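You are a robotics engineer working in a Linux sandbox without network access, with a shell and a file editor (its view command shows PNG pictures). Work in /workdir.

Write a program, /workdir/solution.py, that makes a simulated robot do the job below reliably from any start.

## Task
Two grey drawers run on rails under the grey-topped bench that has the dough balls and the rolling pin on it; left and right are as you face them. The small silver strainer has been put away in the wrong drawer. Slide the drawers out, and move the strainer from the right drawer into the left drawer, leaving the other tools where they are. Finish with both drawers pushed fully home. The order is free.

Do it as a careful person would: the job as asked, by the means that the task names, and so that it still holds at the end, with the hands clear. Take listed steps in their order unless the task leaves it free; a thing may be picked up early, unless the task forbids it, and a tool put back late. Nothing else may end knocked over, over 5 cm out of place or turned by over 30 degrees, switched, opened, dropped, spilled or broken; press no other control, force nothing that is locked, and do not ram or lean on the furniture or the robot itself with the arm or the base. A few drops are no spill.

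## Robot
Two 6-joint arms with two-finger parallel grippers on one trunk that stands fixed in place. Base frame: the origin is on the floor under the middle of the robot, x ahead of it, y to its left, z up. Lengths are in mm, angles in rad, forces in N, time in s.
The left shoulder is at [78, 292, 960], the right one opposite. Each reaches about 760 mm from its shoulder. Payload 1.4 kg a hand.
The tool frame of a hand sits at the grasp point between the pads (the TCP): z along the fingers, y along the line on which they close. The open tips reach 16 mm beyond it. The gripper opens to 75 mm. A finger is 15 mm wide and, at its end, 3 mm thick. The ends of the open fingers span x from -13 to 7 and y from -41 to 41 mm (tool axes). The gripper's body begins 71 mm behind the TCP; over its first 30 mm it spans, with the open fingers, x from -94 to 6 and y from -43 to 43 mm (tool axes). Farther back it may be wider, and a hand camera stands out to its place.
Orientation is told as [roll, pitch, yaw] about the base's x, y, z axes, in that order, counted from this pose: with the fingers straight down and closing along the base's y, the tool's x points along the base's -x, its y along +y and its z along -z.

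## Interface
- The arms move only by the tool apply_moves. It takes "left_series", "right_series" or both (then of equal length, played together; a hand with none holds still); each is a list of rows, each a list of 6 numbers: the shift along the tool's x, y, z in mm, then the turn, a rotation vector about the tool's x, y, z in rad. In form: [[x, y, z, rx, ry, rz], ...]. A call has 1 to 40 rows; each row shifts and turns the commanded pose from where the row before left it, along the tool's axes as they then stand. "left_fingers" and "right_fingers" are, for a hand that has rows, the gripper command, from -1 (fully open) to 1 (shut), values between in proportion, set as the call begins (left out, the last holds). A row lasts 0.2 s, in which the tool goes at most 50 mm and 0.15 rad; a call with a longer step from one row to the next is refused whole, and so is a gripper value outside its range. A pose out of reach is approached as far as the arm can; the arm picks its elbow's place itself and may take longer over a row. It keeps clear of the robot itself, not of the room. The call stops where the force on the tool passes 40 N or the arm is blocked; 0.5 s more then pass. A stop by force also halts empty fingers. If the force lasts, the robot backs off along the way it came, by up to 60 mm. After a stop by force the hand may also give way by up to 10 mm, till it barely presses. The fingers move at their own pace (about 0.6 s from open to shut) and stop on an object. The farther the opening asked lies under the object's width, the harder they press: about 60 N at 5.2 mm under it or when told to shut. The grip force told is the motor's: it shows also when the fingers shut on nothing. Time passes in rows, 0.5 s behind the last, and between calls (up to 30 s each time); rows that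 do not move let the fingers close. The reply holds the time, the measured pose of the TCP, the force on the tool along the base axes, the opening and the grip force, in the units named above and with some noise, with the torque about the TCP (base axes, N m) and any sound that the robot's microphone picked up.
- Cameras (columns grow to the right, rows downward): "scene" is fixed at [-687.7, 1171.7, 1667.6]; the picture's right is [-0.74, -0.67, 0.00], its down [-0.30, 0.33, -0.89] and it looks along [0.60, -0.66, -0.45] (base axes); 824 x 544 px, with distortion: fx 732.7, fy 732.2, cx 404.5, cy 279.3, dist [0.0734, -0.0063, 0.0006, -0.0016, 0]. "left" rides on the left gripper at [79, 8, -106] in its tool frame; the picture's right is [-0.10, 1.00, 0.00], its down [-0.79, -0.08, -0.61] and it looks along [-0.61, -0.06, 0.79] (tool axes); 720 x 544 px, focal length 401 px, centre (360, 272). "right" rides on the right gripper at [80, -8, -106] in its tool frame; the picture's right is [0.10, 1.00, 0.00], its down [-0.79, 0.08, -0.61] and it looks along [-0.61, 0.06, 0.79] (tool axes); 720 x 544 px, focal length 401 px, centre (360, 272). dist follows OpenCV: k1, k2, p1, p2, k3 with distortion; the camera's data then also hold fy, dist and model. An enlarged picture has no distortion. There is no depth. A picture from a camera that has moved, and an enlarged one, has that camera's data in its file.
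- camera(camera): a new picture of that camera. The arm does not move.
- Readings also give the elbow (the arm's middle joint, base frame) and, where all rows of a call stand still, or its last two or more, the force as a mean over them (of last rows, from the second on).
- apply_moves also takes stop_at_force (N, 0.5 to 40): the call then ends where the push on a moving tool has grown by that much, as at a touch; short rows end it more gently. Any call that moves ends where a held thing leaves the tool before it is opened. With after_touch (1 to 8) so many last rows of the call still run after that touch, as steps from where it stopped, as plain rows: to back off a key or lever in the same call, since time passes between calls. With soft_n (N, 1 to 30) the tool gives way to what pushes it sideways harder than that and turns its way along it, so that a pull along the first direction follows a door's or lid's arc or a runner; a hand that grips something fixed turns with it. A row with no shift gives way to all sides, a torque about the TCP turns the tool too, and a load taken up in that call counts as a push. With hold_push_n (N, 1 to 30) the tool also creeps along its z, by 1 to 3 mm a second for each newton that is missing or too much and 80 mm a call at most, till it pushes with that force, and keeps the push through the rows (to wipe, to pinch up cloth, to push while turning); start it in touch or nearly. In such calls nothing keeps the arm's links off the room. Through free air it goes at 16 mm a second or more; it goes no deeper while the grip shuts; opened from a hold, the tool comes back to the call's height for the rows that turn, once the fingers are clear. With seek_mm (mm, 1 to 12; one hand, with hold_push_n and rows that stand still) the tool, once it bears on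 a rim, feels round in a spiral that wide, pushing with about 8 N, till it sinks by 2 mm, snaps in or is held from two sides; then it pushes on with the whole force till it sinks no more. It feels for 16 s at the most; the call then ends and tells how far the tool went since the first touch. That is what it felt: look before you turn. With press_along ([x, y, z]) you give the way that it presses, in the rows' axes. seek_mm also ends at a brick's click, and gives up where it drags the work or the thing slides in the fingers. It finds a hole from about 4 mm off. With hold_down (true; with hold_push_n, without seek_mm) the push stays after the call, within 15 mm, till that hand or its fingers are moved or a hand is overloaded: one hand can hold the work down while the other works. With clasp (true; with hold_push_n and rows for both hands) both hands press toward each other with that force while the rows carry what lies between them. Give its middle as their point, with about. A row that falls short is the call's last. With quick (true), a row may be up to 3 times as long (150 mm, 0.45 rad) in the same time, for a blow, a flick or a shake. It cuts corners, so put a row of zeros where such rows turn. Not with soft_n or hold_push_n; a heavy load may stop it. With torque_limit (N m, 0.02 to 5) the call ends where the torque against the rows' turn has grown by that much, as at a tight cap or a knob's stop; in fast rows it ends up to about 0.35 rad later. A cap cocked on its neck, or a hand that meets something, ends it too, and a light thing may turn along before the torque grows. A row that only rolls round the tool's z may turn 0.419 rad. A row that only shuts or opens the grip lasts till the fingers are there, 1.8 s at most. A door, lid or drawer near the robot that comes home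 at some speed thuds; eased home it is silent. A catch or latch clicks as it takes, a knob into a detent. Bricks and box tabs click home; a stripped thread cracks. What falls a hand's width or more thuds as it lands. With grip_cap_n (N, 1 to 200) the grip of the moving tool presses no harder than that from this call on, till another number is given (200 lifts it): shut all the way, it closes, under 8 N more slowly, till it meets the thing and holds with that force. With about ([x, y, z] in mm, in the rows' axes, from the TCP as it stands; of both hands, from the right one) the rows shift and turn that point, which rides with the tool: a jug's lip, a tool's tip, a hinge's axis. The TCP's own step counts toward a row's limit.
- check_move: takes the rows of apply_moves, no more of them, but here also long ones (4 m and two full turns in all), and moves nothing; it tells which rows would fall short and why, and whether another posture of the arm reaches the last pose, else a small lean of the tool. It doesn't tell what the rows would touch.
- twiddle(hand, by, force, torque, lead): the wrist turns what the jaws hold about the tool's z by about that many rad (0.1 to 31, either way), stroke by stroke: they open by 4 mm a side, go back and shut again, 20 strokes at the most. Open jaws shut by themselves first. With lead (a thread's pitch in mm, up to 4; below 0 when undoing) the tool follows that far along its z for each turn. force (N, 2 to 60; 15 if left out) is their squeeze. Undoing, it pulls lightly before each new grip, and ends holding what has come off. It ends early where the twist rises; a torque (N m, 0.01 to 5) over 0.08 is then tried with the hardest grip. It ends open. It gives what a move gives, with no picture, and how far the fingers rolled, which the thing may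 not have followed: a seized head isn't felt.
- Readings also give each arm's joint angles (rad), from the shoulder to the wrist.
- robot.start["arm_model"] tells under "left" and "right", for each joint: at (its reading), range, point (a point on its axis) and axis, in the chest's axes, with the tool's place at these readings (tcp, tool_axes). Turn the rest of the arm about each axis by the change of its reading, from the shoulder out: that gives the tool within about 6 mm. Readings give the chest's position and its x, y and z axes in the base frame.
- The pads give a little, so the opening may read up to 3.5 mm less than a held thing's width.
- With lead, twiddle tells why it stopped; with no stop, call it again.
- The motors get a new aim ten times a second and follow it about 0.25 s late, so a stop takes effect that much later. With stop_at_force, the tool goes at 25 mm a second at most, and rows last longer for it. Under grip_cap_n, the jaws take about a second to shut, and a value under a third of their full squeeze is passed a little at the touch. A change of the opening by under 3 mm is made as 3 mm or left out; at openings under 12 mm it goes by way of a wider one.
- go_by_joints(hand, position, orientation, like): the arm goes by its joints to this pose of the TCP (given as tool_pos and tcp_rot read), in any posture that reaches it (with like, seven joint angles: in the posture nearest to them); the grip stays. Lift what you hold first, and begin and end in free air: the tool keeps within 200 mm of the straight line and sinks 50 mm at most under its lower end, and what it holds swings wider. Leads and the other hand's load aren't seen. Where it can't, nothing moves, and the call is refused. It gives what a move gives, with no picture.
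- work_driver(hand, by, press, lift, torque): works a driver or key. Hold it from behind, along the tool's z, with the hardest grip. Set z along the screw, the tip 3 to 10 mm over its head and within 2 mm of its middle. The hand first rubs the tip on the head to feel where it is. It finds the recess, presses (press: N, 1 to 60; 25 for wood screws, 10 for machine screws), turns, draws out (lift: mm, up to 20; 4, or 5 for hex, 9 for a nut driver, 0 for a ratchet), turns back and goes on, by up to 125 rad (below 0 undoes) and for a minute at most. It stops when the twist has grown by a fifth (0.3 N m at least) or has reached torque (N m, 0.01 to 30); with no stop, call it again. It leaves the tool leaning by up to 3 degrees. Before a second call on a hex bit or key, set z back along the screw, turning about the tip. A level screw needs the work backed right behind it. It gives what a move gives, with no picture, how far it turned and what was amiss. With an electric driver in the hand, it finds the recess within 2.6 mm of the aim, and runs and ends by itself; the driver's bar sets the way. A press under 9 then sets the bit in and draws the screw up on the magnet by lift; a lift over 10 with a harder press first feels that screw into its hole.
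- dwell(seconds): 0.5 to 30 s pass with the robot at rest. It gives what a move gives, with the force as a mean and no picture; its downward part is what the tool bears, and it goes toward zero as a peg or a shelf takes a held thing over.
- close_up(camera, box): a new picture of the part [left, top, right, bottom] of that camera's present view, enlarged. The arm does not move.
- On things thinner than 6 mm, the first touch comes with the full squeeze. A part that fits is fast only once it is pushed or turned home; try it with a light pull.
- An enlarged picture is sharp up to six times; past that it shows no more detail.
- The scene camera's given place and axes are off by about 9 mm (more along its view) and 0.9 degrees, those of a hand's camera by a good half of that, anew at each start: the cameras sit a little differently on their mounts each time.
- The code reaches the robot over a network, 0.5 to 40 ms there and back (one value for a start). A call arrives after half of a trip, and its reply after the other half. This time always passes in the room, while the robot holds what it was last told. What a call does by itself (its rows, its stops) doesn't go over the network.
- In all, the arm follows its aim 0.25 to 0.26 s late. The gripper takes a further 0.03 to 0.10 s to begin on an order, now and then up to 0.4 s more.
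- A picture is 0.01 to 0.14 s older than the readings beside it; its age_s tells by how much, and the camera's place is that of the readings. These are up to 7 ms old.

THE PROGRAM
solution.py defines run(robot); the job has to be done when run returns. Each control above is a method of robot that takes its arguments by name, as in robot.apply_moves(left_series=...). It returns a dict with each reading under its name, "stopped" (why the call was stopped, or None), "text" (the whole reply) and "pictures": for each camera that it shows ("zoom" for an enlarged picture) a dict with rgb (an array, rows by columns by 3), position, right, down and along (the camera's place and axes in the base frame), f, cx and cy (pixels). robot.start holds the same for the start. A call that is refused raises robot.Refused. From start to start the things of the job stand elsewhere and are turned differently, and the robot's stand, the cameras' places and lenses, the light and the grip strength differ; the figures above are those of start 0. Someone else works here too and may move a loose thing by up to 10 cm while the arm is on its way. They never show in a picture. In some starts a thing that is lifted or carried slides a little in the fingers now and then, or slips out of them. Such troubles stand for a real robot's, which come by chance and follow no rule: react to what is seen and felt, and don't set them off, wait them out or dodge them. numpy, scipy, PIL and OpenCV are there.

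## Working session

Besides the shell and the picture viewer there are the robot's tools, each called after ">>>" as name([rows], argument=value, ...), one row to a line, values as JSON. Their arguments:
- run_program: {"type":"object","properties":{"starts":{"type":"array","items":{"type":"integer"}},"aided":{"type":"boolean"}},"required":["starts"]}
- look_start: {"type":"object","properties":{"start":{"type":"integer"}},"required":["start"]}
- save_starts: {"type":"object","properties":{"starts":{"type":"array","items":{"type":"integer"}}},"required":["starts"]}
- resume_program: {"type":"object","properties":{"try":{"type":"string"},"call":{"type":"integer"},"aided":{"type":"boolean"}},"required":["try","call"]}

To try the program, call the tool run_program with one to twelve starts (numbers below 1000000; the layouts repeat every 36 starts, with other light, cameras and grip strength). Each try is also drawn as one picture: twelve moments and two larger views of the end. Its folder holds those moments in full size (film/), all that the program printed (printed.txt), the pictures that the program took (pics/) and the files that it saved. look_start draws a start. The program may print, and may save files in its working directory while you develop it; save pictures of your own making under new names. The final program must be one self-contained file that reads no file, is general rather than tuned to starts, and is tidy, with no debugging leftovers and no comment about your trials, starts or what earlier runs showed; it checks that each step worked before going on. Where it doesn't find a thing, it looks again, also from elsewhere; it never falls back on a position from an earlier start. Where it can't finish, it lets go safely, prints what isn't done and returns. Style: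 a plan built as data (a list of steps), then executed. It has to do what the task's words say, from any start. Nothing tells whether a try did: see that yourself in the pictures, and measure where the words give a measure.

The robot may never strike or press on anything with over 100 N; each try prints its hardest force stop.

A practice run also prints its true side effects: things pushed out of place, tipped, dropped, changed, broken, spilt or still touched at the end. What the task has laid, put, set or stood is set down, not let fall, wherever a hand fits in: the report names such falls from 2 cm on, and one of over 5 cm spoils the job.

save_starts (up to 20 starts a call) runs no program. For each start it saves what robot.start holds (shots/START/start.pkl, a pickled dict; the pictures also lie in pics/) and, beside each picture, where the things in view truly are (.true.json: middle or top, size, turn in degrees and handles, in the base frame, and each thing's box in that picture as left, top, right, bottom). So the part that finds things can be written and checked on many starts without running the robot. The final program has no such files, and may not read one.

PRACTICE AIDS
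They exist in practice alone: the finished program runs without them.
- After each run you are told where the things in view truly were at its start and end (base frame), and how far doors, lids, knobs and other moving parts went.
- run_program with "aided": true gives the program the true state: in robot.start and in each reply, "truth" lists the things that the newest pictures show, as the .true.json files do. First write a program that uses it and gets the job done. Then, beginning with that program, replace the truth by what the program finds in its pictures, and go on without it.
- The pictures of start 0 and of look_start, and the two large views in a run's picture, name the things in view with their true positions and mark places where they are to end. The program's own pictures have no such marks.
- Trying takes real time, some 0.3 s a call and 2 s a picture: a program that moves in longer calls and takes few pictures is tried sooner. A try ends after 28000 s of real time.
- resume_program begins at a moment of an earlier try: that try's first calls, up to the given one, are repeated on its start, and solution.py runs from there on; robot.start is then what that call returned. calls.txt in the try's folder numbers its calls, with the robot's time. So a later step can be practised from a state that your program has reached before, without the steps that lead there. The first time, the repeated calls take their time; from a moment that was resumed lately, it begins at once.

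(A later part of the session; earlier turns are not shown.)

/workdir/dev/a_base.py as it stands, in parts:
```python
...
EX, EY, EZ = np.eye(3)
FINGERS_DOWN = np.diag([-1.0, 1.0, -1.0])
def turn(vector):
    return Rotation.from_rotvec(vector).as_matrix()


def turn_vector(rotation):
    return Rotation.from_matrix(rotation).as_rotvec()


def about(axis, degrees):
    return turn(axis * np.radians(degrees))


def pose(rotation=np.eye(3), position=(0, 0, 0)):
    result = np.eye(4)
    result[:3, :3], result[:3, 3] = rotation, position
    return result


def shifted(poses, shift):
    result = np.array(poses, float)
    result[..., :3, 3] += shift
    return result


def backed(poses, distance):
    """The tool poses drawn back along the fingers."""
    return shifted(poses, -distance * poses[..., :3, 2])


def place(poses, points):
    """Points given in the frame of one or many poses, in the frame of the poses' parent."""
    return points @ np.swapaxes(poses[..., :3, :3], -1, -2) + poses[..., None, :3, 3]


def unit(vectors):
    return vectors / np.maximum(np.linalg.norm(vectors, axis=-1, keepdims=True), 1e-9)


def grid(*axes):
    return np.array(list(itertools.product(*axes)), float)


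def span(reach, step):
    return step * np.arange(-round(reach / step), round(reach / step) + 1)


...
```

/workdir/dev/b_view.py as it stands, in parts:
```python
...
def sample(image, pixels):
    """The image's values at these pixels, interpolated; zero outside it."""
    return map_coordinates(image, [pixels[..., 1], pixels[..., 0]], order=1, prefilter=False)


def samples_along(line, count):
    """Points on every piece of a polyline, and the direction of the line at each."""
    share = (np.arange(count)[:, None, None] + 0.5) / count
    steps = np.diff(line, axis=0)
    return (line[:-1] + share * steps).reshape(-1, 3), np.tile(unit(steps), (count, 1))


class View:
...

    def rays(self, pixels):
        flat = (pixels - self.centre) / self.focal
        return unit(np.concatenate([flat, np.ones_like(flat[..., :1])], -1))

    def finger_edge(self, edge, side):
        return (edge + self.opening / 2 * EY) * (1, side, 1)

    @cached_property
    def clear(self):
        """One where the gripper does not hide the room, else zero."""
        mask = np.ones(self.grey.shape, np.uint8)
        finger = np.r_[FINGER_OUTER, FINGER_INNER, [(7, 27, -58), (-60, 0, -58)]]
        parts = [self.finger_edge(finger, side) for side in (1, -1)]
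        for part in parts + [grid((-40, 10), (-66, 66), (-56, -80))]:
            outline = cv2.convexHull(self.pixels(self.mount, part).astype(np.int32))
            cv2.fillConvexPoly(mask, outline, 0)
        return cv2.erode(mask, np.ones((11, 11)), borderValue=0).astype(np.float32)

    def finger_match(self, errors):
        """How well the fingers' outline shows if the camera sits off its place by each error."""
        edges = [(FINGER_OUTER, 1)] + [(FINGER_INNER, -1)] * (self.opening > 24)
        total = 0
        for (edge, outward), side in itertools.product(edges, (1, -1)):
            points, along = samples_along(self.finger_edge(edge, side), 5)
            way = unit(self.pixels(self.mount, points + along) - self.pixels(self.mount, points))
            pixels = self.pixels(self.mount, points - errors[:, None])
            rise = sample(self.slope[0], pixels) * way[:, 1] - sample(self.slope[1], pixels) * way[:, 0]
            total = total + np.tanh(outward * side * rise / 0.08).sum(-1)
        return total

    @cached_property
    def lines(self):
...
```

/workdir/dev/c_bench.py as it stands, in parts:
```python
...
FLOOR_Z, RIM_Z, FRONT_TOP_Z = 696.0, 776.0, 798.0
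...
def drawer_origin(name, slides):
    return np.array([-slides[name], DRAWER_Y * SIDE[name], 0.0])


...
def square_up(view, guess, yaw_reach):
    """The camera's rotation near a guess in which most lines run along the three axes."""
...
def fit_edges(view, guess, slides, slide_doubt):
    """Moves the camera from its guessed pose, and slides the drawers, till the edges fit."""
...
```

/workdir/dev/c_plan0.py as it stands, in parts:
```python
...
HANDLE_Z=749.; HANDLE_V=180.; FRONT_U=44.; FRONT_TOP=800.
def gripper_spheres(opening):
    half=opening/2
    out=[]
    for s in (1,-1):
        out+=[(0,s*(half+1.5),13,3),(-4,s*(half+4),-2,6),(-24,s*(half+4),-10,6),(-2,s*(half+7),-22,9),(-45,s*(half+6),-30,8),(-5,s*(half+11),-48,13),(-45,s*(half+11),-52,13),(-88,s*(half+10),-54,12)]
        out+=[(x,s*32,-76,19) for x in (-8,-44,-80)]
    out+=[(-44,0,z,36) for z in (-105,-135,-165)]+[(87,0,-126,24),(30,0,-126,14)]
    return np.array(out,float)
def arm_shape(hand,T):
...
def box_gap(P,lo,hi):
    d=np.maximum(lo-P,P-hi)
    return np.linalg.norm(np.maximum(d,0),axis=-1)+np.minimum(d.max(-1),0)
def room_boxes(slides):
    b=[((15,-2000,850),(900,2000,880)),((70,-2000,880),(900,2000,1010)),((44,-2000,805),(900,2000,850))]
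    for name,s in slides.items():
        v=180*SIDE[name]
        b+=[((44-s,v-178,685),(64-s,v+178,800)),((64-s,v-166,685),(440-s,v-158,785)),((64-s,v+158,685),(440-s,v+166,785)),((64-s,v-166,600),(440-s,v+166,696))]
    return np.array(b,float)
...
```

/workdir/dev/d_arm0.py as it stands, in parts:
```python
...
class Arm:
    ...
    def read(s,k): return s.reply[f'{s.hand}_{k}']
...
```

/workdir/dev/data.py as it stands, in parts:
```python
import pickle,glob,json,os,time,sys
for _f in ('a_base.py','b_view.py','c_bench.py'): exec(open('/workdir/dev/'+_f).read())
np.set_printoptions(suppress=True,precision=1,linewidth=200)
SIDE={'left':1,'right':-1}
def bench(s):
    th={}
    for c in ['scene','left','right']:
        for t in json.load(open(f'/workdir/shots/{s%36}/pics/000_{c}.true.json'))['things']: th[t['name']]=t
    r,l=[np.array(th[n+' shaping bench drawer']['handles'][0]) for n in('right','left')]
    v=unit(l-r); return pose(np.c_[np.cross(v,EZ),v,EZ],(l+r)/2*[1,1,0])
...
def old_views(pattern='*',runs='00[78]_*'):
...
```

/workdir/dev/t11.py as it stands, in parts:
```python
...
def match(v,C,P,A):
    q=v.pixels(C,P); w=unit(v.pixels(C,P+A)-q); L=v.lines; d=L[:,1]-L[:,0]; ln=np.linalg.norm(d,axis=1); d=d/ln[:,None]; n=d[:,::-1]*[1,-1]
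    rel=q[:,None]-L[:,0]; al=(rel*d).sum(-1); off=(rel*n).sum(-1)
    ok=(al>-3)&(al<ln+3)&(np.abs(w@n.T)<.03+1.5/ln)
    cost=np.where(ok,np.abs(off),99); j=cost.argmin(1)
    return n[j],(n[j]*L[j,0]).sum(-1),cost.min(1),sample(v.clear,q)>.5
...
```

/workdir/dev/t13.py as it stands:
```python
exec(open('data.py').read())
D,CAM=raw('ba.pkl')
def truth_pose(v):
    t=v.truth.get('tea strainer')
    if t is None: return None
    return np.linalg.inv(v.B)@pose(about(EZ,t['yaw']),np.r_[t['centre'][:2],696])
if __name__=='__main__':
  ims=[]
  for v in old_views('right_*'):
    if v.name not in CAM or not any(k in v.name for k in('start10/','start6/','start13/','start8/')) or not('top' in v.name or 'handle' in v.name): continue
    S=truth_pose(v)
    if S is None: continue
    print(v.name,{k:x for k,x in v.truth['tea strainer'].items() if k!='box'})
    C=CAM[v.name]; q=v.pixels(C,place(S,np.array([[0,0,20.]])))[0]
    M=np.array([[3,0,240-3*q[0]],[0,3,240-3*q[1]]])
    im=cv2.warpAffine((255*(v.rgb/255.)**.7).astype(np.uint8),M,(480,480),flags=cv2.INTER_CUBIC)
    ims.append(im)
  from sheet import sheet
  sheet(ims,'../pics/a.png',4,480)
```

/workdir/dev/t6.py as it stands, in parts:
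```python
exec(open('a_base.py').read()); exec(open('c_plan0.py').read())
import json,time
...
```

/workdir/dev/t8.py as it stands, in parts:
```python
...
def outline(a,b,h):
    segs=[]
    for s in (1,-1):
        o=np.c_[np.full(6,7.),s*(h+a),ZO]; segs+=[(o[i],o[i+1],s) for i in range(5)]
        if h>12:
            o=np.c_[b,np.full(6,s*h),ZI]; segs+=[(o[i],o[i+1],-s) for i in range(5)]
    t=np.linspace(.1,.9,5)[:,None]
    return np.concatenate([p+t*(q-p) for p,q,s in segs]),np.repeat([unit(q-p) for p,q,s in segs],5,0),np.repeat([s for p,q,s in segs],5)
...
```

View /workdir/pics/a.png

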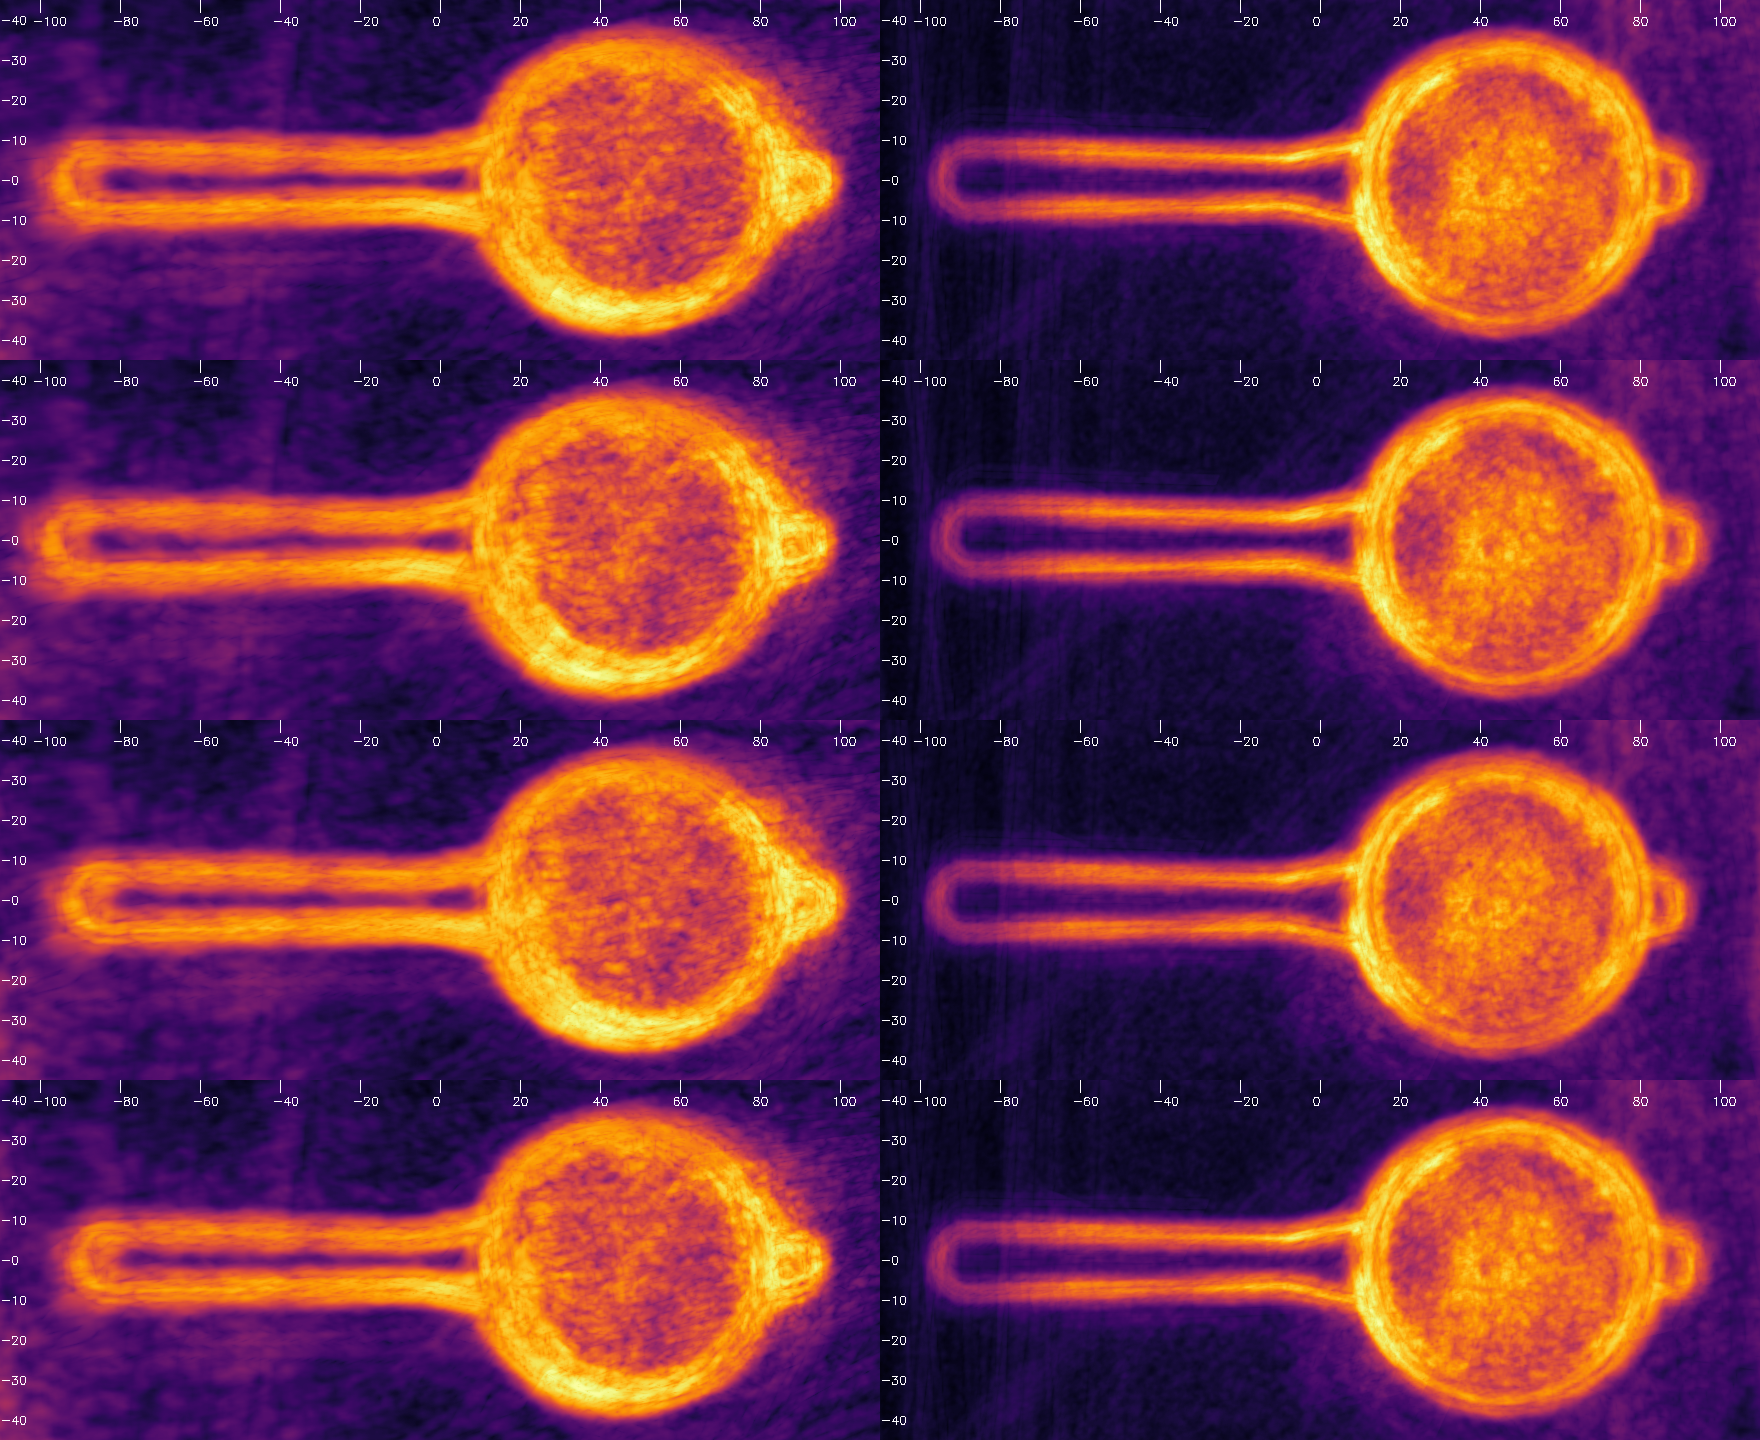

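```bash
cd /workdir/dev; cat > t15.py <<'E'
exec(open('data.py').read())
src=open('c_plan0.py').read(); exec(src[src.index('def gripper_spheres'):src.index('def room_boxes')])
from scipy.ndimage import distance_transform_edt
REST=pose(about(EY,-14),(0,0,696+35))
BODY=np.array([(30*np.cos(a),30*np.sin(a),-3,6) for a in np.radians(np.arange(0,360,30))]+[(0,0,-10,22),(42,0,0,6)]+[(x,y,0,2) for x in range(-50,-141,-15) for y in(-6,6)])
def caps(name):
    if name=='left': return [((105,100-28+10,702),(180,82,702),8),((105,118,702),(180,118,702),8),((105,100,702),(395,100,702),8),((133,0,723),(175,0,723),28),((175,0,723),(230,0,718),18),((230,0,715),(390,0,708),11),((150,-100,726),(235,-100,718),11),((245,-120,716),(345,-120,716),19),((245,-80,716),(345,-80,716),19)]
    return [((125,133,704),(165,133,704),20),((165,133,702),(395,133,702),7),((128,-110,735),(128,-24,735),20),((128,-110,745),(230,-110,730),4),((128,-24,745),(230,-24,730),4),((230,-110,730),(270,-67,722),4),((230,-24,730),(270,-67,722),4),((270,-67,718),(375,-67,708),12)]
def capgap(P,cs):
    g=99
    for a,b,r in cs:
        a,b=np.array(a,float),np.array(b,float); t=np.clip((P-a)@(b-a)/((b-a)@(b-a)),0,1); g=np.minimum(g,np.linalg.norm(P-a-t[...,None]*(b-a),axis=-1)-r)
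    return g
def gaps(Q,r,slides,tools,floor=True):
    g=np.full(Q.shape[:-1],99.)
    for k,(lo,hi) in enumerate(room_boxes(slides)):
        if k in(4,9): continue
        g=np.minimum(g,box_gap(Q,lo,hi))
    if tools: g=np.minimum(g,capgap(Q-drawer_origin(tools,slides),caps(tools))+4)
    return (g-r).min(-1)
def quality(hand,B,T,op,slides,tools):
    m,pts,rad=arm_shape(hand,B@T); q=m/.25; k=q>0
    sp=gripper_spheres(op); P=np.concatenate([place((B@T)[k],sp[:,:3]),pts[k]],-2); r=np.r_[sp[:,3],rad]
    g=np.minimum((box_gap(P,np.array([-80,-430,800]),np.array([160,430,865]))-r).min(-1),gaps(place(np.linalg.inv(B),P),r,slides,tools))
    q[k]=np.minimum(q[k],g/12); return np.minimum(q,1)
G=[];lab=[]
for x,f,t,l in grid((-56,-80),(0,180),range(-75,61,10),(-15,0,15)):
    G.append(backed(pose(about(EX,l)@about(EY,t)@about(EZ,f)@FINGERS_DOWN,(x,0,0)),7)); lab.append(('h',x,f,t,l))
for a,f,t,l in grid(range(-150,151,30),(90,-90),range(-45,46,15),(0,15)):
    G.append(backed(pose(about(EZ,a))@pose(about(EY,l)@about(EX,t)@about(EZ,f)@FINGERS_DOWN,(33,0,0)),3)); lab.append(('r',a,f,t,l))
G=np.array(G); kind=np.array([l[0] for l in lab])
OFF={0:(105,-4,1),1:(51,0,0),2:(96,7,1),3:(152,44,0),4:(-2,6,1),5:(35,4,1),6:(30,10,1),7:(100,48,0),8:(92,4,1),9:(124,0,0),10:(122,1,0),11:(118,0,0),12:(70,16,1),13:(103,1,0),14:(55,0,0),15:(120,25,0),16:(-2,55,1),17:(60,0,0),18:(47,5,1),19:(54,0,0),20:(112,8,1),22:(82,29,0),24:(82,19,0),26:(57,0,0),27:(59,0,0),28:(82,42,0),29:(110,0,0),30:(76,43,0)}
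XY=grid(range(90,340,10),range(-130,131,10),range(0,360,15))
P0=np.array([pose(about(EZ,y),(u,v,0))@REST for u,v,y in XY])
for s,(du,dv,rev) in OFF.items():
    B=bench(s); sl={522:265,572:300}.get(round(B[0,3]),320); slides={'left':sl,'right':sl}
    S=pose(about(EZ,0 if rev else 180),drawer_origin('right',slides)+(168+du,dv,0))@pose(position=(45.6,0,0))@REST
    P=shifted(P0,drawer_origin('left',slides)); c=gaps(place(P,BODY[:,:3]),BODY[:,3],slides,'left')-4; k=c>3; P,c,xy=P[k],c[k],XY[k]
    line=f'{s} {B[:2,3]} {du,dv,rev} n={k.sum()}'
    for kd in 'hr':
        best=(-9,)
        for hand in SIDE:
            q=quality(hand,B,S@G,36,slides,'right')
            for i in np.flatnonzero((q>.3)&(kind==kd)):
                q2=quality(hand,B,P@G[i],26,slides,'left'); sc=np.minimum(np.minimum(q[i],q2),c/12)+.1*(q[i]+q2+c/15)-.001*abs(lab[i][3])-.003*abs(lab[i][4]); j=sc.argmax()
                if sc[j]>best[0]: best=(sc[j],hand[0],np.array(lab[i][1:]).astype(int),xy[j].astype(int),np.round([q[i],q2[j],c[j]],1))
        line+=f' | {kd} '+' '.join(str(x) for x in best[1:])
    print(line,flush=True)
E
time OMP_NUM_THREADS=1 python3 t15.py
```

```text
0 [572.  50.] (105, -4, 1) n=93 | h l [-56   0 -25 -15] [330  60   0] [ 0.9  1.  11.9] | r l [-150   90   45   15] [330  60  15] [0.4 0.4 9.4]
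1 [622.   0.] (51, 0, 0) n=93 | h r [-80 180  45  15] [110 -70 195] [ 0.7 -0.9  4.7] | r r [90 90 30  0] [110 -70 195] [0.6 1.  4.7]
2 [581.5 369. ] (96, 7, 1) n=93 | h l [-56   0 -25 -15] [330  60   0] [ 1.   1.  11.9] | r l [150  90  15  15] [330  60  15] [1.  1.  9.4]
3 [572.  50.] (152, 44, 0) n=93 | h  | r r [60 90 45 15] [110 -70 285] [0.5 0.6 5.2]
4 [522.  50.] (-2, 6, 1) n=93 | h l [-56   0   5 -15] [210  70  15] [0.6 0.3 5.1] | r l [150  90  15   0] [210  60  15] [1.  0.6 5.4]
5 [622. 100.] (35, 4, 1) n=93 | h l [-80   0   5 -15] [270  70  15] [0.3 1.  5.1] | r l [150 -90 -15  15] [330  60  15] [1.  1.  9.4]
6 [572.   0.] (30, 10, 1) n=93 | h r [-80   0   5 -15] [110 -70 195] [ 0.3 -2.1  4.7] | r l [ 90 -90 -30  15] [270  50   0] [1.  1.  7.9]
7 [622.  50.] (100, 48, 0) n=93 | h l [-56 180  55  15] [240  60 180] [1. 1. 9.] | r l [60 90 45  0] [270  60 180] [ 0.7  0.9 12.5]
8 [622.  50.] (92, 4, 1) n=93 | h l [-56   0 -25 -15] [330  60   0] [ 0.6  1.  11.9] | r l [ 90 -90 -45   0] [240  70  15] [0.4 0.4 5.1]
9 [622.   0.] (124, 0, 0) n=93 | h  | r r [ 0 90 15 15] [110 -70 285] [0.8 1.  5.2]
10 [622.   0.] (122, 1, 0) n=93 | h  | r r [ 0 90 15 15] [110 -70 285] [0.8 1.  5.2]
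11 [622.   0.] (118, 0, 0) n=93 | h  | r r [ 0 90 15 15] [110 -70 285] [0.8 1.  5.2]
12 [522. 100.] (70, 16, 1) n=93 | h l [-56   0 -15   0] [280  50   0] [0.7 0.7 8.2] | r l [150 -90 -30  15] [280  50   0] [0.3 1.  8.2]
13 [572.   0.] (103, 1, 0) n=93 | h  | r l [-90 -90 -45  15] [250  60 180] [ 0.5  0.9 12.5]
14 [522.  50.] (55, 0, 0) n=93 | h  | r l [-60 -90 -30  15] [210  60 180] [0.7 1.  6.3]
15 [622. 100.] (120, 25, 0) n=93 | h l [-56 180  55  15] [240  60 180] [1. 1. 9.] | r l [-90 -90 -45   0] [250  60 180] [ 1.   1.  12.5]
16 [522.  50.] (-2, 55, 1) n=93 | h l [-80   0  -5 -15] [210  70  15] [0.4 0.5 5.1] | r l [-150   90   15    0] [240  60   0] [1.  0.6 6. ]
17 [572.   0.] (60, 0, 0) n=93 | h r [-80 180  45  15] [110 -70 195] [ 0.6 -0.2  4.7] | r r [60 90 30  0] [110 -70 285] [0.7 0.9 5.2]
18 [672. -50.] (47, 5, 1) n=93 | h r [-80   0   5 -15] [110 -70 195] [ 0.5 -2.8  4.7] | r r [-120   90   45   15] [230  70  15] [ 0.5 -0.1  5.1]
19 [622.   0.] (54, 0, 0) n=93 | h r [-80 180  45  15] [110 -70 195] [ 0.8 -0.9  4.7] | r r [90 90 30  0] [110 -70 195] [0.6 1.  4.7]
20 [672. -50.] (112, 8, 1) n=93 | h r [-56   0 -45 -15] [210  70  15] [ 0.8 -0.1  5.1] | r r [-120   90   45   15] [230  70  15] [ 0.7 -0.1  5.1]
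22 [572.  50.] (82, 29, 0) n=93 | h l [-56 180  55  15] [220  60 165] [1.  1.  7.9] | r l [30 90 30 15] [250  60 180] [ 0.8  1.  12.5]
24 [572.   0.] (82, 19, 0) n=93 | h r [-56 180  45 -15] [110 -70 285] [ 0.9 -0.2  5.2] | r r [ 0 90 15 15] [110 -70 285] [0.5 1.  5.2]
26 [522.  50.] (57, 0, 0) n=93 | h  | r l [-60 -90 -30  15] [210  60 180] [0.7 1.  6.3]
27 [522.  50.] (59, 0, 0) n=93 | h  | r l [-60 -90 -30  15] [210  60 180] [0.7 1.  6.3]
28 [622.  50.] (82, 42, 0) n=93 | h l [-56 180  55  15] [240  60 180] [1. 1. 9.] | r l [-60 -90 -30  15] [250  60 180] [ 0.7  1.  12.5]
29 [622.  50.] (110, 0, 0) n=93 | h r [-56 180  45   0] [110 -70 195] [ 0.7 -0.6  4.7] | r l [-90 -90 -45  15] [250  60 180] [ 0.8  0.9 12.5]
30 [572.  50.] (76, 43, 0) n=93 | h l [-56 180  55   0] [220  60 165] [1.  1.  7.9] | r l [30 90 30 15] [250  60 180] [ 1.   1.  12.5]
real	0m17.599s
user	0m15.804s
sys	0m1.749s
```

```bash
cd /workdir/dev; python3 - <<'E'
s=open('b_view.py').read()
s=s.replace('''    @cached_property
    def lines(self):''','''    @cached_property
    def grain(self):
        """The strength of the picture's fine detail, and its direction as a doubled angle."""
        gx, gy = self.slope
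        xx, xy, yy = [cv2.GaussianBlur(part, (0, 0), 1.0) for part in (gx * gx, gx * gy, gy * gy)]
        level = xx + yy + max(5 * np.quantile((xx + yy)[self.clear > 0], 0.3), 1e-4)
        return [part / level * self.clear for part in (xx + yy, yy - xx, -2 * xy)]

    def line_match(self, camera, points, ways):
        """From -1 to 1, how clearly a line runs through each point in the given direction."""
        pixels = self.pixels(camera, points)
        dx, dy = np.moveaxis(unit(self.pixels(camera, points + ways) - pixels), -1, 0)
        _, cosine, sine = self.grain
        return sample(cosine, pixels) * (dx * dx - dy * dy) + sample(sine, pixels) * 2 * dx * dy

    @cached_property
    def lines(self):''')
open('b_view.py','w').write(s)
E
cat > d_strainer.py <<'E'

# ---------------------------------------------------------------------------------------------
# The strainer. Its frame lies in the middle of the rim, with x away from the handle and z out
# of the bowl.
# ---------------------------------------------------------------------------------------------

RIM_RADIUS = 34.0
AT_REST = pose(about(EY, -14), (0, 0, FLOOR_Z + 35))


def circle(radius, count, height=0.0):
    angles = np.linspace(0, 2 * np.pi, count + 1)
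    return np.c_[radius * np.cos(angles), radius * np.sin(angles), np.full(count + 1, height)]


def joined(lines):
    return tuple(np.concatenate(part) for part in zip(*lines))


RIM = samples_along(circle(RIM_RADIUS, 28), 1)
WIRES = joined(
    [samples_along(np.array([(-38, 9 * side, 0), (-55, 6 * side, 0)]), 3) for side in (1, -1)]
    + [samples_along(np.array([(-55, 6 * side, 0), (-135, 7.3 * side, 0)]), 12) for side in (1, -1)]
    + [samples_along(np.array([(-135, 7.3, 0), (-140, 3, 0), (-140, -3, 0), (-135, -7.3, 0)]), 1),
       samples_along(np.array([(37, 7, 0), (44, 6, 0), (46.5, 0, 0), (44, -6, 0), (37, -7, 0)]), 1)])
BESIDE_WIRES = joined([samples_along(np.array([(-60, y, 0), (-130, y, 0)]), 6) for y in (-13, 0, 13)])
MESH = np.r_[circle(22, 8)[1:], circle(10, 4)[1:]]

# The strainer's body as spheres: centre and radius.
STRAINER_SPHERES = np.array([(*point, 6) for point in circle(30, 12, -3)[1:]]
                            + [(0, 0, -10, 24), (42, 0, 0, 5)]
                            + [(x, y, 0, 1.5) for x in range(-50, -141, -15) for y in (-6, 6)])


def outline_match(views, poses, outline):
    points, ways = place(poses, outline[0]), outline[1] @ np.swapaxes(poses[..., :3, :3], -1, -2)
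    return np.mean([view.line_match(view.camera, points, ways).mean(-1) for view in views], 0)


def mesh_match(views, points):
    return np.mean([sample(view.grain[0], view.pixels(view.camera, points)).mean(-1)
                    for view in views], 0)


def strainer_match(views, poses):
    """About one where the pictures show the strainer in this pose, and near zero elsewhere."""
    beside = np.maximum(outline_match(views, poses, BESIDE_WIRES), 0)
    return (0.45 * outline_match(views, poses, RIM) + 0.1 * mesh_match(views, place(poses, MESH))
            + 0.45 * (outline_match(views, poses, WIRES) - 0.6 * beside))


def hover(poses):
    """How far the strainer's bowl and its handle's end lie above the drawers' floor."""
    lows = place(poses, STRAINER_SPHERES[:, :3])[..., 2] - STRAINER_SPHERES[:, 3] - FLOOR_Z
    return np.stack([lows[..., :14].min(-1), lows[..., -2:].min(-1)], -1)


def polish(views, guess, cost):
    """The pose near a guess that the pictures show best, less a cost, and how well they do."""
    random = np.random.default_rng(0)
    best, spread = guess, np.diag([3, 3, 3, 0.06, 0.05, 0.02])
    for _ in range(12):
        moves = random.normal(size=(240, 6)) @ spread
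        moves[0] = 0
        poses = poses_of(turn(moves[:, 3:]), moves[:, :3])
        order = np.argsort(cost(best @ poses) - strainer_match(views, best @ poses))[:24]
        middle = moves[order].mean(0)
        best = best @ pose(turn(middle[3:]), middle[:3])
        spread = np.linalg.qr(np.r_[(moves[order] - middle) / np.sqrt(24), 0.35 * spread], "r")
    return best, float(strainer_match(views, best))


def find_strainer(views, places):
    """The strainer's pose as it lies with its rim about one of these places, and its match."""
    def unrest(poses):
        heights = hover(poses)
        return (0.03 * np.log1p((heights / 3) ** 2) + 0.02 * np.maximum(-heights - 2, 0)).sum(-1)

    places = places[np.argsort(-mesh_match(views, places[:, None] + MESH))[:2500]]
    leans = np.r_[[np.zeros(3)], circle(0.25, 8)[1:], circle(0.55, 10)[1:]]
    rims = poses_of(turn(leans)[None], places[:, None]).reshape(-1, 4, 4)
    scores = outline_match(views, rims, RIM)
    spins = poses_of(turn(np.radians(np.arange(0, 360, 1.5))[:, None] * EZ), np.zeros(3))
    tips = poses_of(turn(np.radians(span(14, 7))[:, None] * EY), np.zeros(3))
    found = []
    for _ in range(4):
        rim = rims[np.argmax(scores)]
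        scores[np.linalg.norm(rims[:, :3, 3] - rim[:3, 3], axis=-1) < 12] = -1
        tries = (rim @ spins[:, None] @ tips).reshape(-1, 4, 4)
        tries = np.r_[tries, tries @ pose(about(EX, 180))]
        found.append(polish(views, tries[np.argmax(strainer_match(views, tries) - unrest(tries) / 3)], unrest))
    return max(found, key=lambda result: result[1] - unrest(result[0]))
E
python3 - <<'E'
s=open('/workdir/dev/a_base.py').read()
s=s.replace('''def shifted(''','''def poses_of(rotations, positions):
    """Many poses, from rotations and positions whose shapes broadcast."""
    shape = np.broadcast_shapes(rotations.shape[:-2], positions.shape[:-1])
    result = np.tile(np.eye(4), (*shape, 1, 1))
    result[..., :3, :3], result[..., :3, 3] = rotations, positions
    return result


def shifted(''')
open('/workdir/dev/a_base.py','w').write(s)
E
sed -i "s/'c_bench.py')/'c_bench.py','d_strainer.py')/" data.py
cat > t16.py <<'E'
exec(open('t13.py').read().split("if __name__")[0])
from itertools import groupby
for run,g in groupby(old_views('right_top*'),key=lambda v:v.name.split('/')[0]):
    V=list(g); S=[truth_pose(v) for v in V if truth_pose(v) is not None][0]@pose(position=(45.6,0,35))@pose(about(EY,-14))
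    sl={n:[v.slides[n] for v in V if v.slides[n] is not None][0] for n in SIDE}
    for v in V:
        T=np.linalg.inv(v.B)@v.tool; R=square_up(v,(T@v.mount)[:3,:3],12); g=pose(R@v.mount[:3,:3].T,T[:3,3])@v.mount
        f=fit_edges(v,g,{n:x+12 for n,x in sl.items()},{n:30 for n in SIDE}); v.camera=f.camera; v.fix=f
    places=grid(np.arange(85,420,3),span(136,3),(FLOOR_Z+35,))+drawer_origin('right',sl)
    for W in [V]+[[v] for v in V]:
        t=time.time(); P,m=find_strainer(W,places); t=time.time()-t; d=np.linalg.inv(S)@P
        print(run,len(W),d[:3,3],np.degrees(turn_vector(d[:3,:3])),hover(P),round(m,2),round(t,1),*([np.array([W[0].fix.slides[n]-sl[n] for n in SIDE]),W[0].fix.met,round(W[0].fix.share,2)] if len(W)==1 else []))
E
OMP_NUM_THREADS=1 python3 t16.py
```

```text
007_start2 1 [ 2.7 -1.  -2.6] [-7.7  1.4 -1.4] [-0.5  0.1] 0.65 0.6 [-0.3  0. ] {'left': 31, 'right': 17, 'rest': 182} 0.82
007_start2 1 [ 2.7 -1.  -2.6] [-7.7  1.4 -1.4] [-0.5  0.1] 0.65 0.5 [-0.3  0. ] {'left': 31, 'right': 17, 'rest': 182} 0.82
008_start0 3 [ 1.1 -0.7 -0.3] [ 0.6  0.  -1.5] [ 1.3 -0.4] 0.73 1.3
008_start0 1 [-0.9  1.6 -0.2] [-7.7  0.6 -0.4] [ 0.9 -0.3] 0.69 0.6 [-7.1  0.8] {'left': 25, 'right': 24, 'rest': 168} 0.86
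008_start0 1 [ 1.  -1.6 -1.4] [-2.8  0.7 -1.9] [ 0.2 -0.1] 0.82 0.4 [-8.  -0.1] {'left': 29, 'right': 21, 'rest': 196} 0.88
008_start0 1 [ 1.1  0.3 -0.2] [ 2.   0.  -0.8] [ 1.4 -0.4] 0.74 0.5 [-7.8  0.6] {'left': 17, 'right': 17, 'rest': 145} 0.81
008_start10 3 [-2.2 -0.8 -1.2] [-2.2  1.1 -0.6] [-0.4  0.2] 0.71 1.2
008_start10 1 [-1.7 -0.8 -0.8] [-2.   0.8 -0.7] [0.1 0.1] 0.74 0.5 [-6.6 -5.5] {'left': 25, 'right': 26, 'rest': 136} 0.79
008_start10 1 [-3.  -0.6 -1.7] [ 3.6  1.6 -0. ] [-1.1  0.7] 0.69 0.5 [-7.5 -6.8] {'left': 29, 'right': 20, 'rest': 194} 0.89
008_start10 1 [-1.3 -0.3 -1.6] [-9.2  1.9 -0.5] [-0.5  1.2] 0.77 0.5 [-7.2 -6.9] {'left': 15, 'right': 13, 'rest': 147} 0.85
008_start12 3 [-0.5  0.1 -0.7] [-4.7  0.7 -0.6] [ 0.5 -0. ] 0.67 1.2
008_start12 1 [-0.6 -0.1 -0.8] [-0.9  0.6  0.2] [ 0.3 -0.1] 0.69 0.6 [11.7 12.6] {'left': 0, 'right': 0, 'rest': 153} 0.81
008_start12 1 [-0.9 -0.8 -1.4] [-9.2  1.4 -1.3] [-0.2  0.2] 0.65 0.5 [12.2 -5.1] {'left': 0, 'right': 5, 'rest': 143} 0.84
008_start12 1 [ 0.8  0.1 -0.9] [ 3.4  0.5 -0.3] [ 0.6 -0.1] 0.71 0.5 [11.4 11.5] {'left': 0, 'right': 0, 'rest': 129} 0.78
008_start13 3 [-1.1 -1.1 -0.8] [-5.   0.7 -0.3] [ 0.3 -0.2] 0.75 1.3
008_start13 1 [-1.  -1.4 -0.8] [-3.   0.7 -1.1] [ 0.3 -0.1] 0.79 0.4 [-6.1 -4.8] {'left': 22, 'right': 25, 'rest': 158} 0.89
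008_start13 1 [-2.6 -1.  -1. ] [1.3 1.  0.1] [-0.4  0.3] 0.72 0.4 [-7.  -0.1] {'left': 27, 'right': 21, 'rest': 174} 0.86
008_start13 1 [-0.5 -2.1 -0.6] [-8.7  0.6 -0.5] [ 0.6 -0.6] 0.81 0.4 [-6.3  1.4] {'left': 17, 'right': 12, 'rest': 134} 0.79
008_start15 3 [-0.9 -0.7 -0.9] [-4.3  0.9  0. ] [0.2 0.2] 0.7 1.2
008_start15 1 [ 0.5  0.4 -1.1] [-7.9  0.8  0.2] [ 0.4 -0.2] 0.79 0.5 [-6.1 -4.8] {'left': 15, 'right': 26, 'rest': 122} 0.86
008_start15 1 [-0.2 -3.2 -1.1] [ 3.1  0.7 -0.9] [0.2 0. ] 0.65 0.5 [-6.1  0.7] {'left': 16, 'right': 12, 'rest': 124} 0.76
008_start15 1 [-1.2 -1.1 -0.7] [-9.2  0.9 -0. ] [ 0.4 -0.3] 0.81 0.4 [-0.5 -5.9] {'left': 15, 'right': 7, 'rest': 118} 0.79
008_start16 3 [ 1.5 -1.5 -1.6] [0.2 0.7 0.3] [ 0. -0.] 0.42 1.1
008_start16 1 [ 3.4 -0.2 -2.4] [ 5.6  0.9 -2. ] [-0.2  0. ] 0.58 0.5 [11.5 12. ] {'left': 0, 'right': 0, 'rest': 161} 0.82
008_start16 1 [198.8 -26.9 -53. ] [22.8 50.1 43.2] [-0.1 86.8] 0.73 0.4 [-18.3  12. ] {'left': 0, 'right': 0, 'rest': 74} 0.38
008_start16 1 [ 2.1 -1.8 -2.4] [14.4  1.6  0.5] [-0.2 -0.1] 0.57 0.4 [10.9 12.3] {'left': 0, 'right': 0, 'rest': 131} 0.76
008_start20 3 [ 1.3  1.2 -0.9] [-6.1  0.6  0.6] [ 0.8 -0.1] 0.65 1.3
008_start20 1 [ 1.1  3.7 -0.6] [-12.3   0.5   1.7] [ 1.2 -0.4] 0.63 0.4 [-0.6 -5.7] {'left': 10, 'right': 28, 'rest': 113} 0.72
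008_start20 1 [ 1.1  0.4 -0.9] [-6.1  0.5  0.2] [ 0.7 -0.3] 0.7 0.5 [-7.5 -0.2] {'left': 29, 'right': 23, 'rest': 200} 0.85
008_start20 1 [ 0.3  1.9 -0.2] [4.8 0.3 1.3] [ 1.2 -0.4] 0.7 0.5 [-6.9  1.2] {'left': 16, 'right': 17, 'rest': 143} 0.78
008_start3 3 [-0.1  1.7 -0.5] [ 0.4 -0.1  1.4] [ 0.8 -1.1] 0.75 1.2
008_start3 1 [-0.7  1.4 -1.2] [-3.8  0.9  1. ] [-0.   0.2] 0.78 0.5 [-6.2 -5.7] {'left': 26, 'right': 26, 'rest': 172} 0.9
008_start3 1 [-0.3  0.4 -1.1] [7.6 1.1 1.3] [0.1 0.1] 0.75 0.4 [0.2 0.1] {'left': 14, 'right': 14, 'rest': 128} 0.79
008_start3 1 [ 4.5  1.1 -1.5] [-2.1 -0.   1.2] [ 0.9 -1. ] 0.77 0.4 [-6.3  0.5] {'left': 16, 'right': 17, 'rest': 153} 0.84
008_start4 3 [160.3  23.9 -35.6] [56.  38.4 97.5] [ 8.1 -0.5] 0.67 1.2
008_start4 1 [156.  -82.9 -37.9] [ -54.9   42.  -103.4] [ 4.9 -0.8] 0.68 0.5 [11.8 12.4] {'left': 0, 'right': 0, 'rest': 175} 0.87
008_start4 1 [ 1.1  0.2 -1. ] [-8.   0.9 -1.5] [ 0.6 -0.1] 0.48 0.5 [12.3 12.1] {'left': 0, 'right': 0, 'rest': 176} 0.86
008_start4 1 [ 2.2 -2.6 -1.9] [ 9.6  0.9 -2.5] [0.1 0. ] 0.64 0.5 [11.3 12. ] {'left': 0, 'right': 0, 'rest': 137} 0.82
008_start5 3 [ 2.5  0.2 -2.2] [ 4.8  0.9 -0.6] [-0.3 -0.2] 0.65 1.3
008_start5 1 [ 2.1 -0.9 -1.7] [-1.9  0.7 -0.1] [0.1 0. ] 0.69 0.5 [-1.  -1.3] {'left': 7, 'right': 25, 'rest': 132} 0.82
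008_start5 1 [ 3.7  0.  -2.7] [ 4.3  1.1 -0.7] [-0.5  0.1] 0.61 0.5 [-1.1 -0.9] {'left': 21, 'right': 22, 'rest': 168} 0.86
008_start5 1 [ 1.5 -0.2 -1.5] [ 5.7  0.9 -0.6] [0.2 0.1] 0.72 0.6 [-7.2 -1.2] {'left': 16, 'right': 17, 'rest': 145} 0.84
008_start6 3 [ 0.4  0.7 -0.9] [-0.3  0.4  0.5] [ 0.5 -0.2] 0.63 1.2
008_start6 1 [156.6  19.9 -40.4] [156.5  15.1 -85.1] [  0.1 127.5] 0.9 0.6 [-6.8  0.5] {'left': 22, 'right': 24, 'rest': 171} 0.9
008_start6 1 [ 1.1  2.4 -0.7] [-8.7  0.5  0.4] [ 1.  -0.4] 0.58 0.5 [-7.8 -6.6] {'left': 29, 'right': 20, 'rest': 172} 0.82
008_start6 1 [-0.2 -0.1 -1.6] [3.6 1.  0.7] [-0.3 -0.1] 0.72 0.5 [-6.9 -0.1] {'left': 19, 'right': 16, 'rest': 153} 0.83
008_start8 3 [ 0.6  2.  -1.4] [1.2 0.7 0.8] [ 0.1 -0.1] 0.73 1.2
008_start8 1 [-0.3  2.  -0.7] [3.9 0.6 0.9] [ 0.6 -0.1] 0.75 0.5 [ 0.1 -0.1] {'left': 25, 'right': 24, 'rest': 159} 0.84
008_start8 1 [101.2 -46.8 -28.7] [-50.2  35.3 -92.1] [-0.  0.] 0.71 0.5 [-7.6 -0.4] {'left': 29, 'right': 29, 'rest': 204} 0.87
008_start8 1 [ 0.2  1.3 -1.1] [3.4 0.7 0.6] [0.3 0. ] 0.78 0.5 [-7.8 -0.3] {'left': 17, 'right': 18, 'rest': 148} 0.82
```

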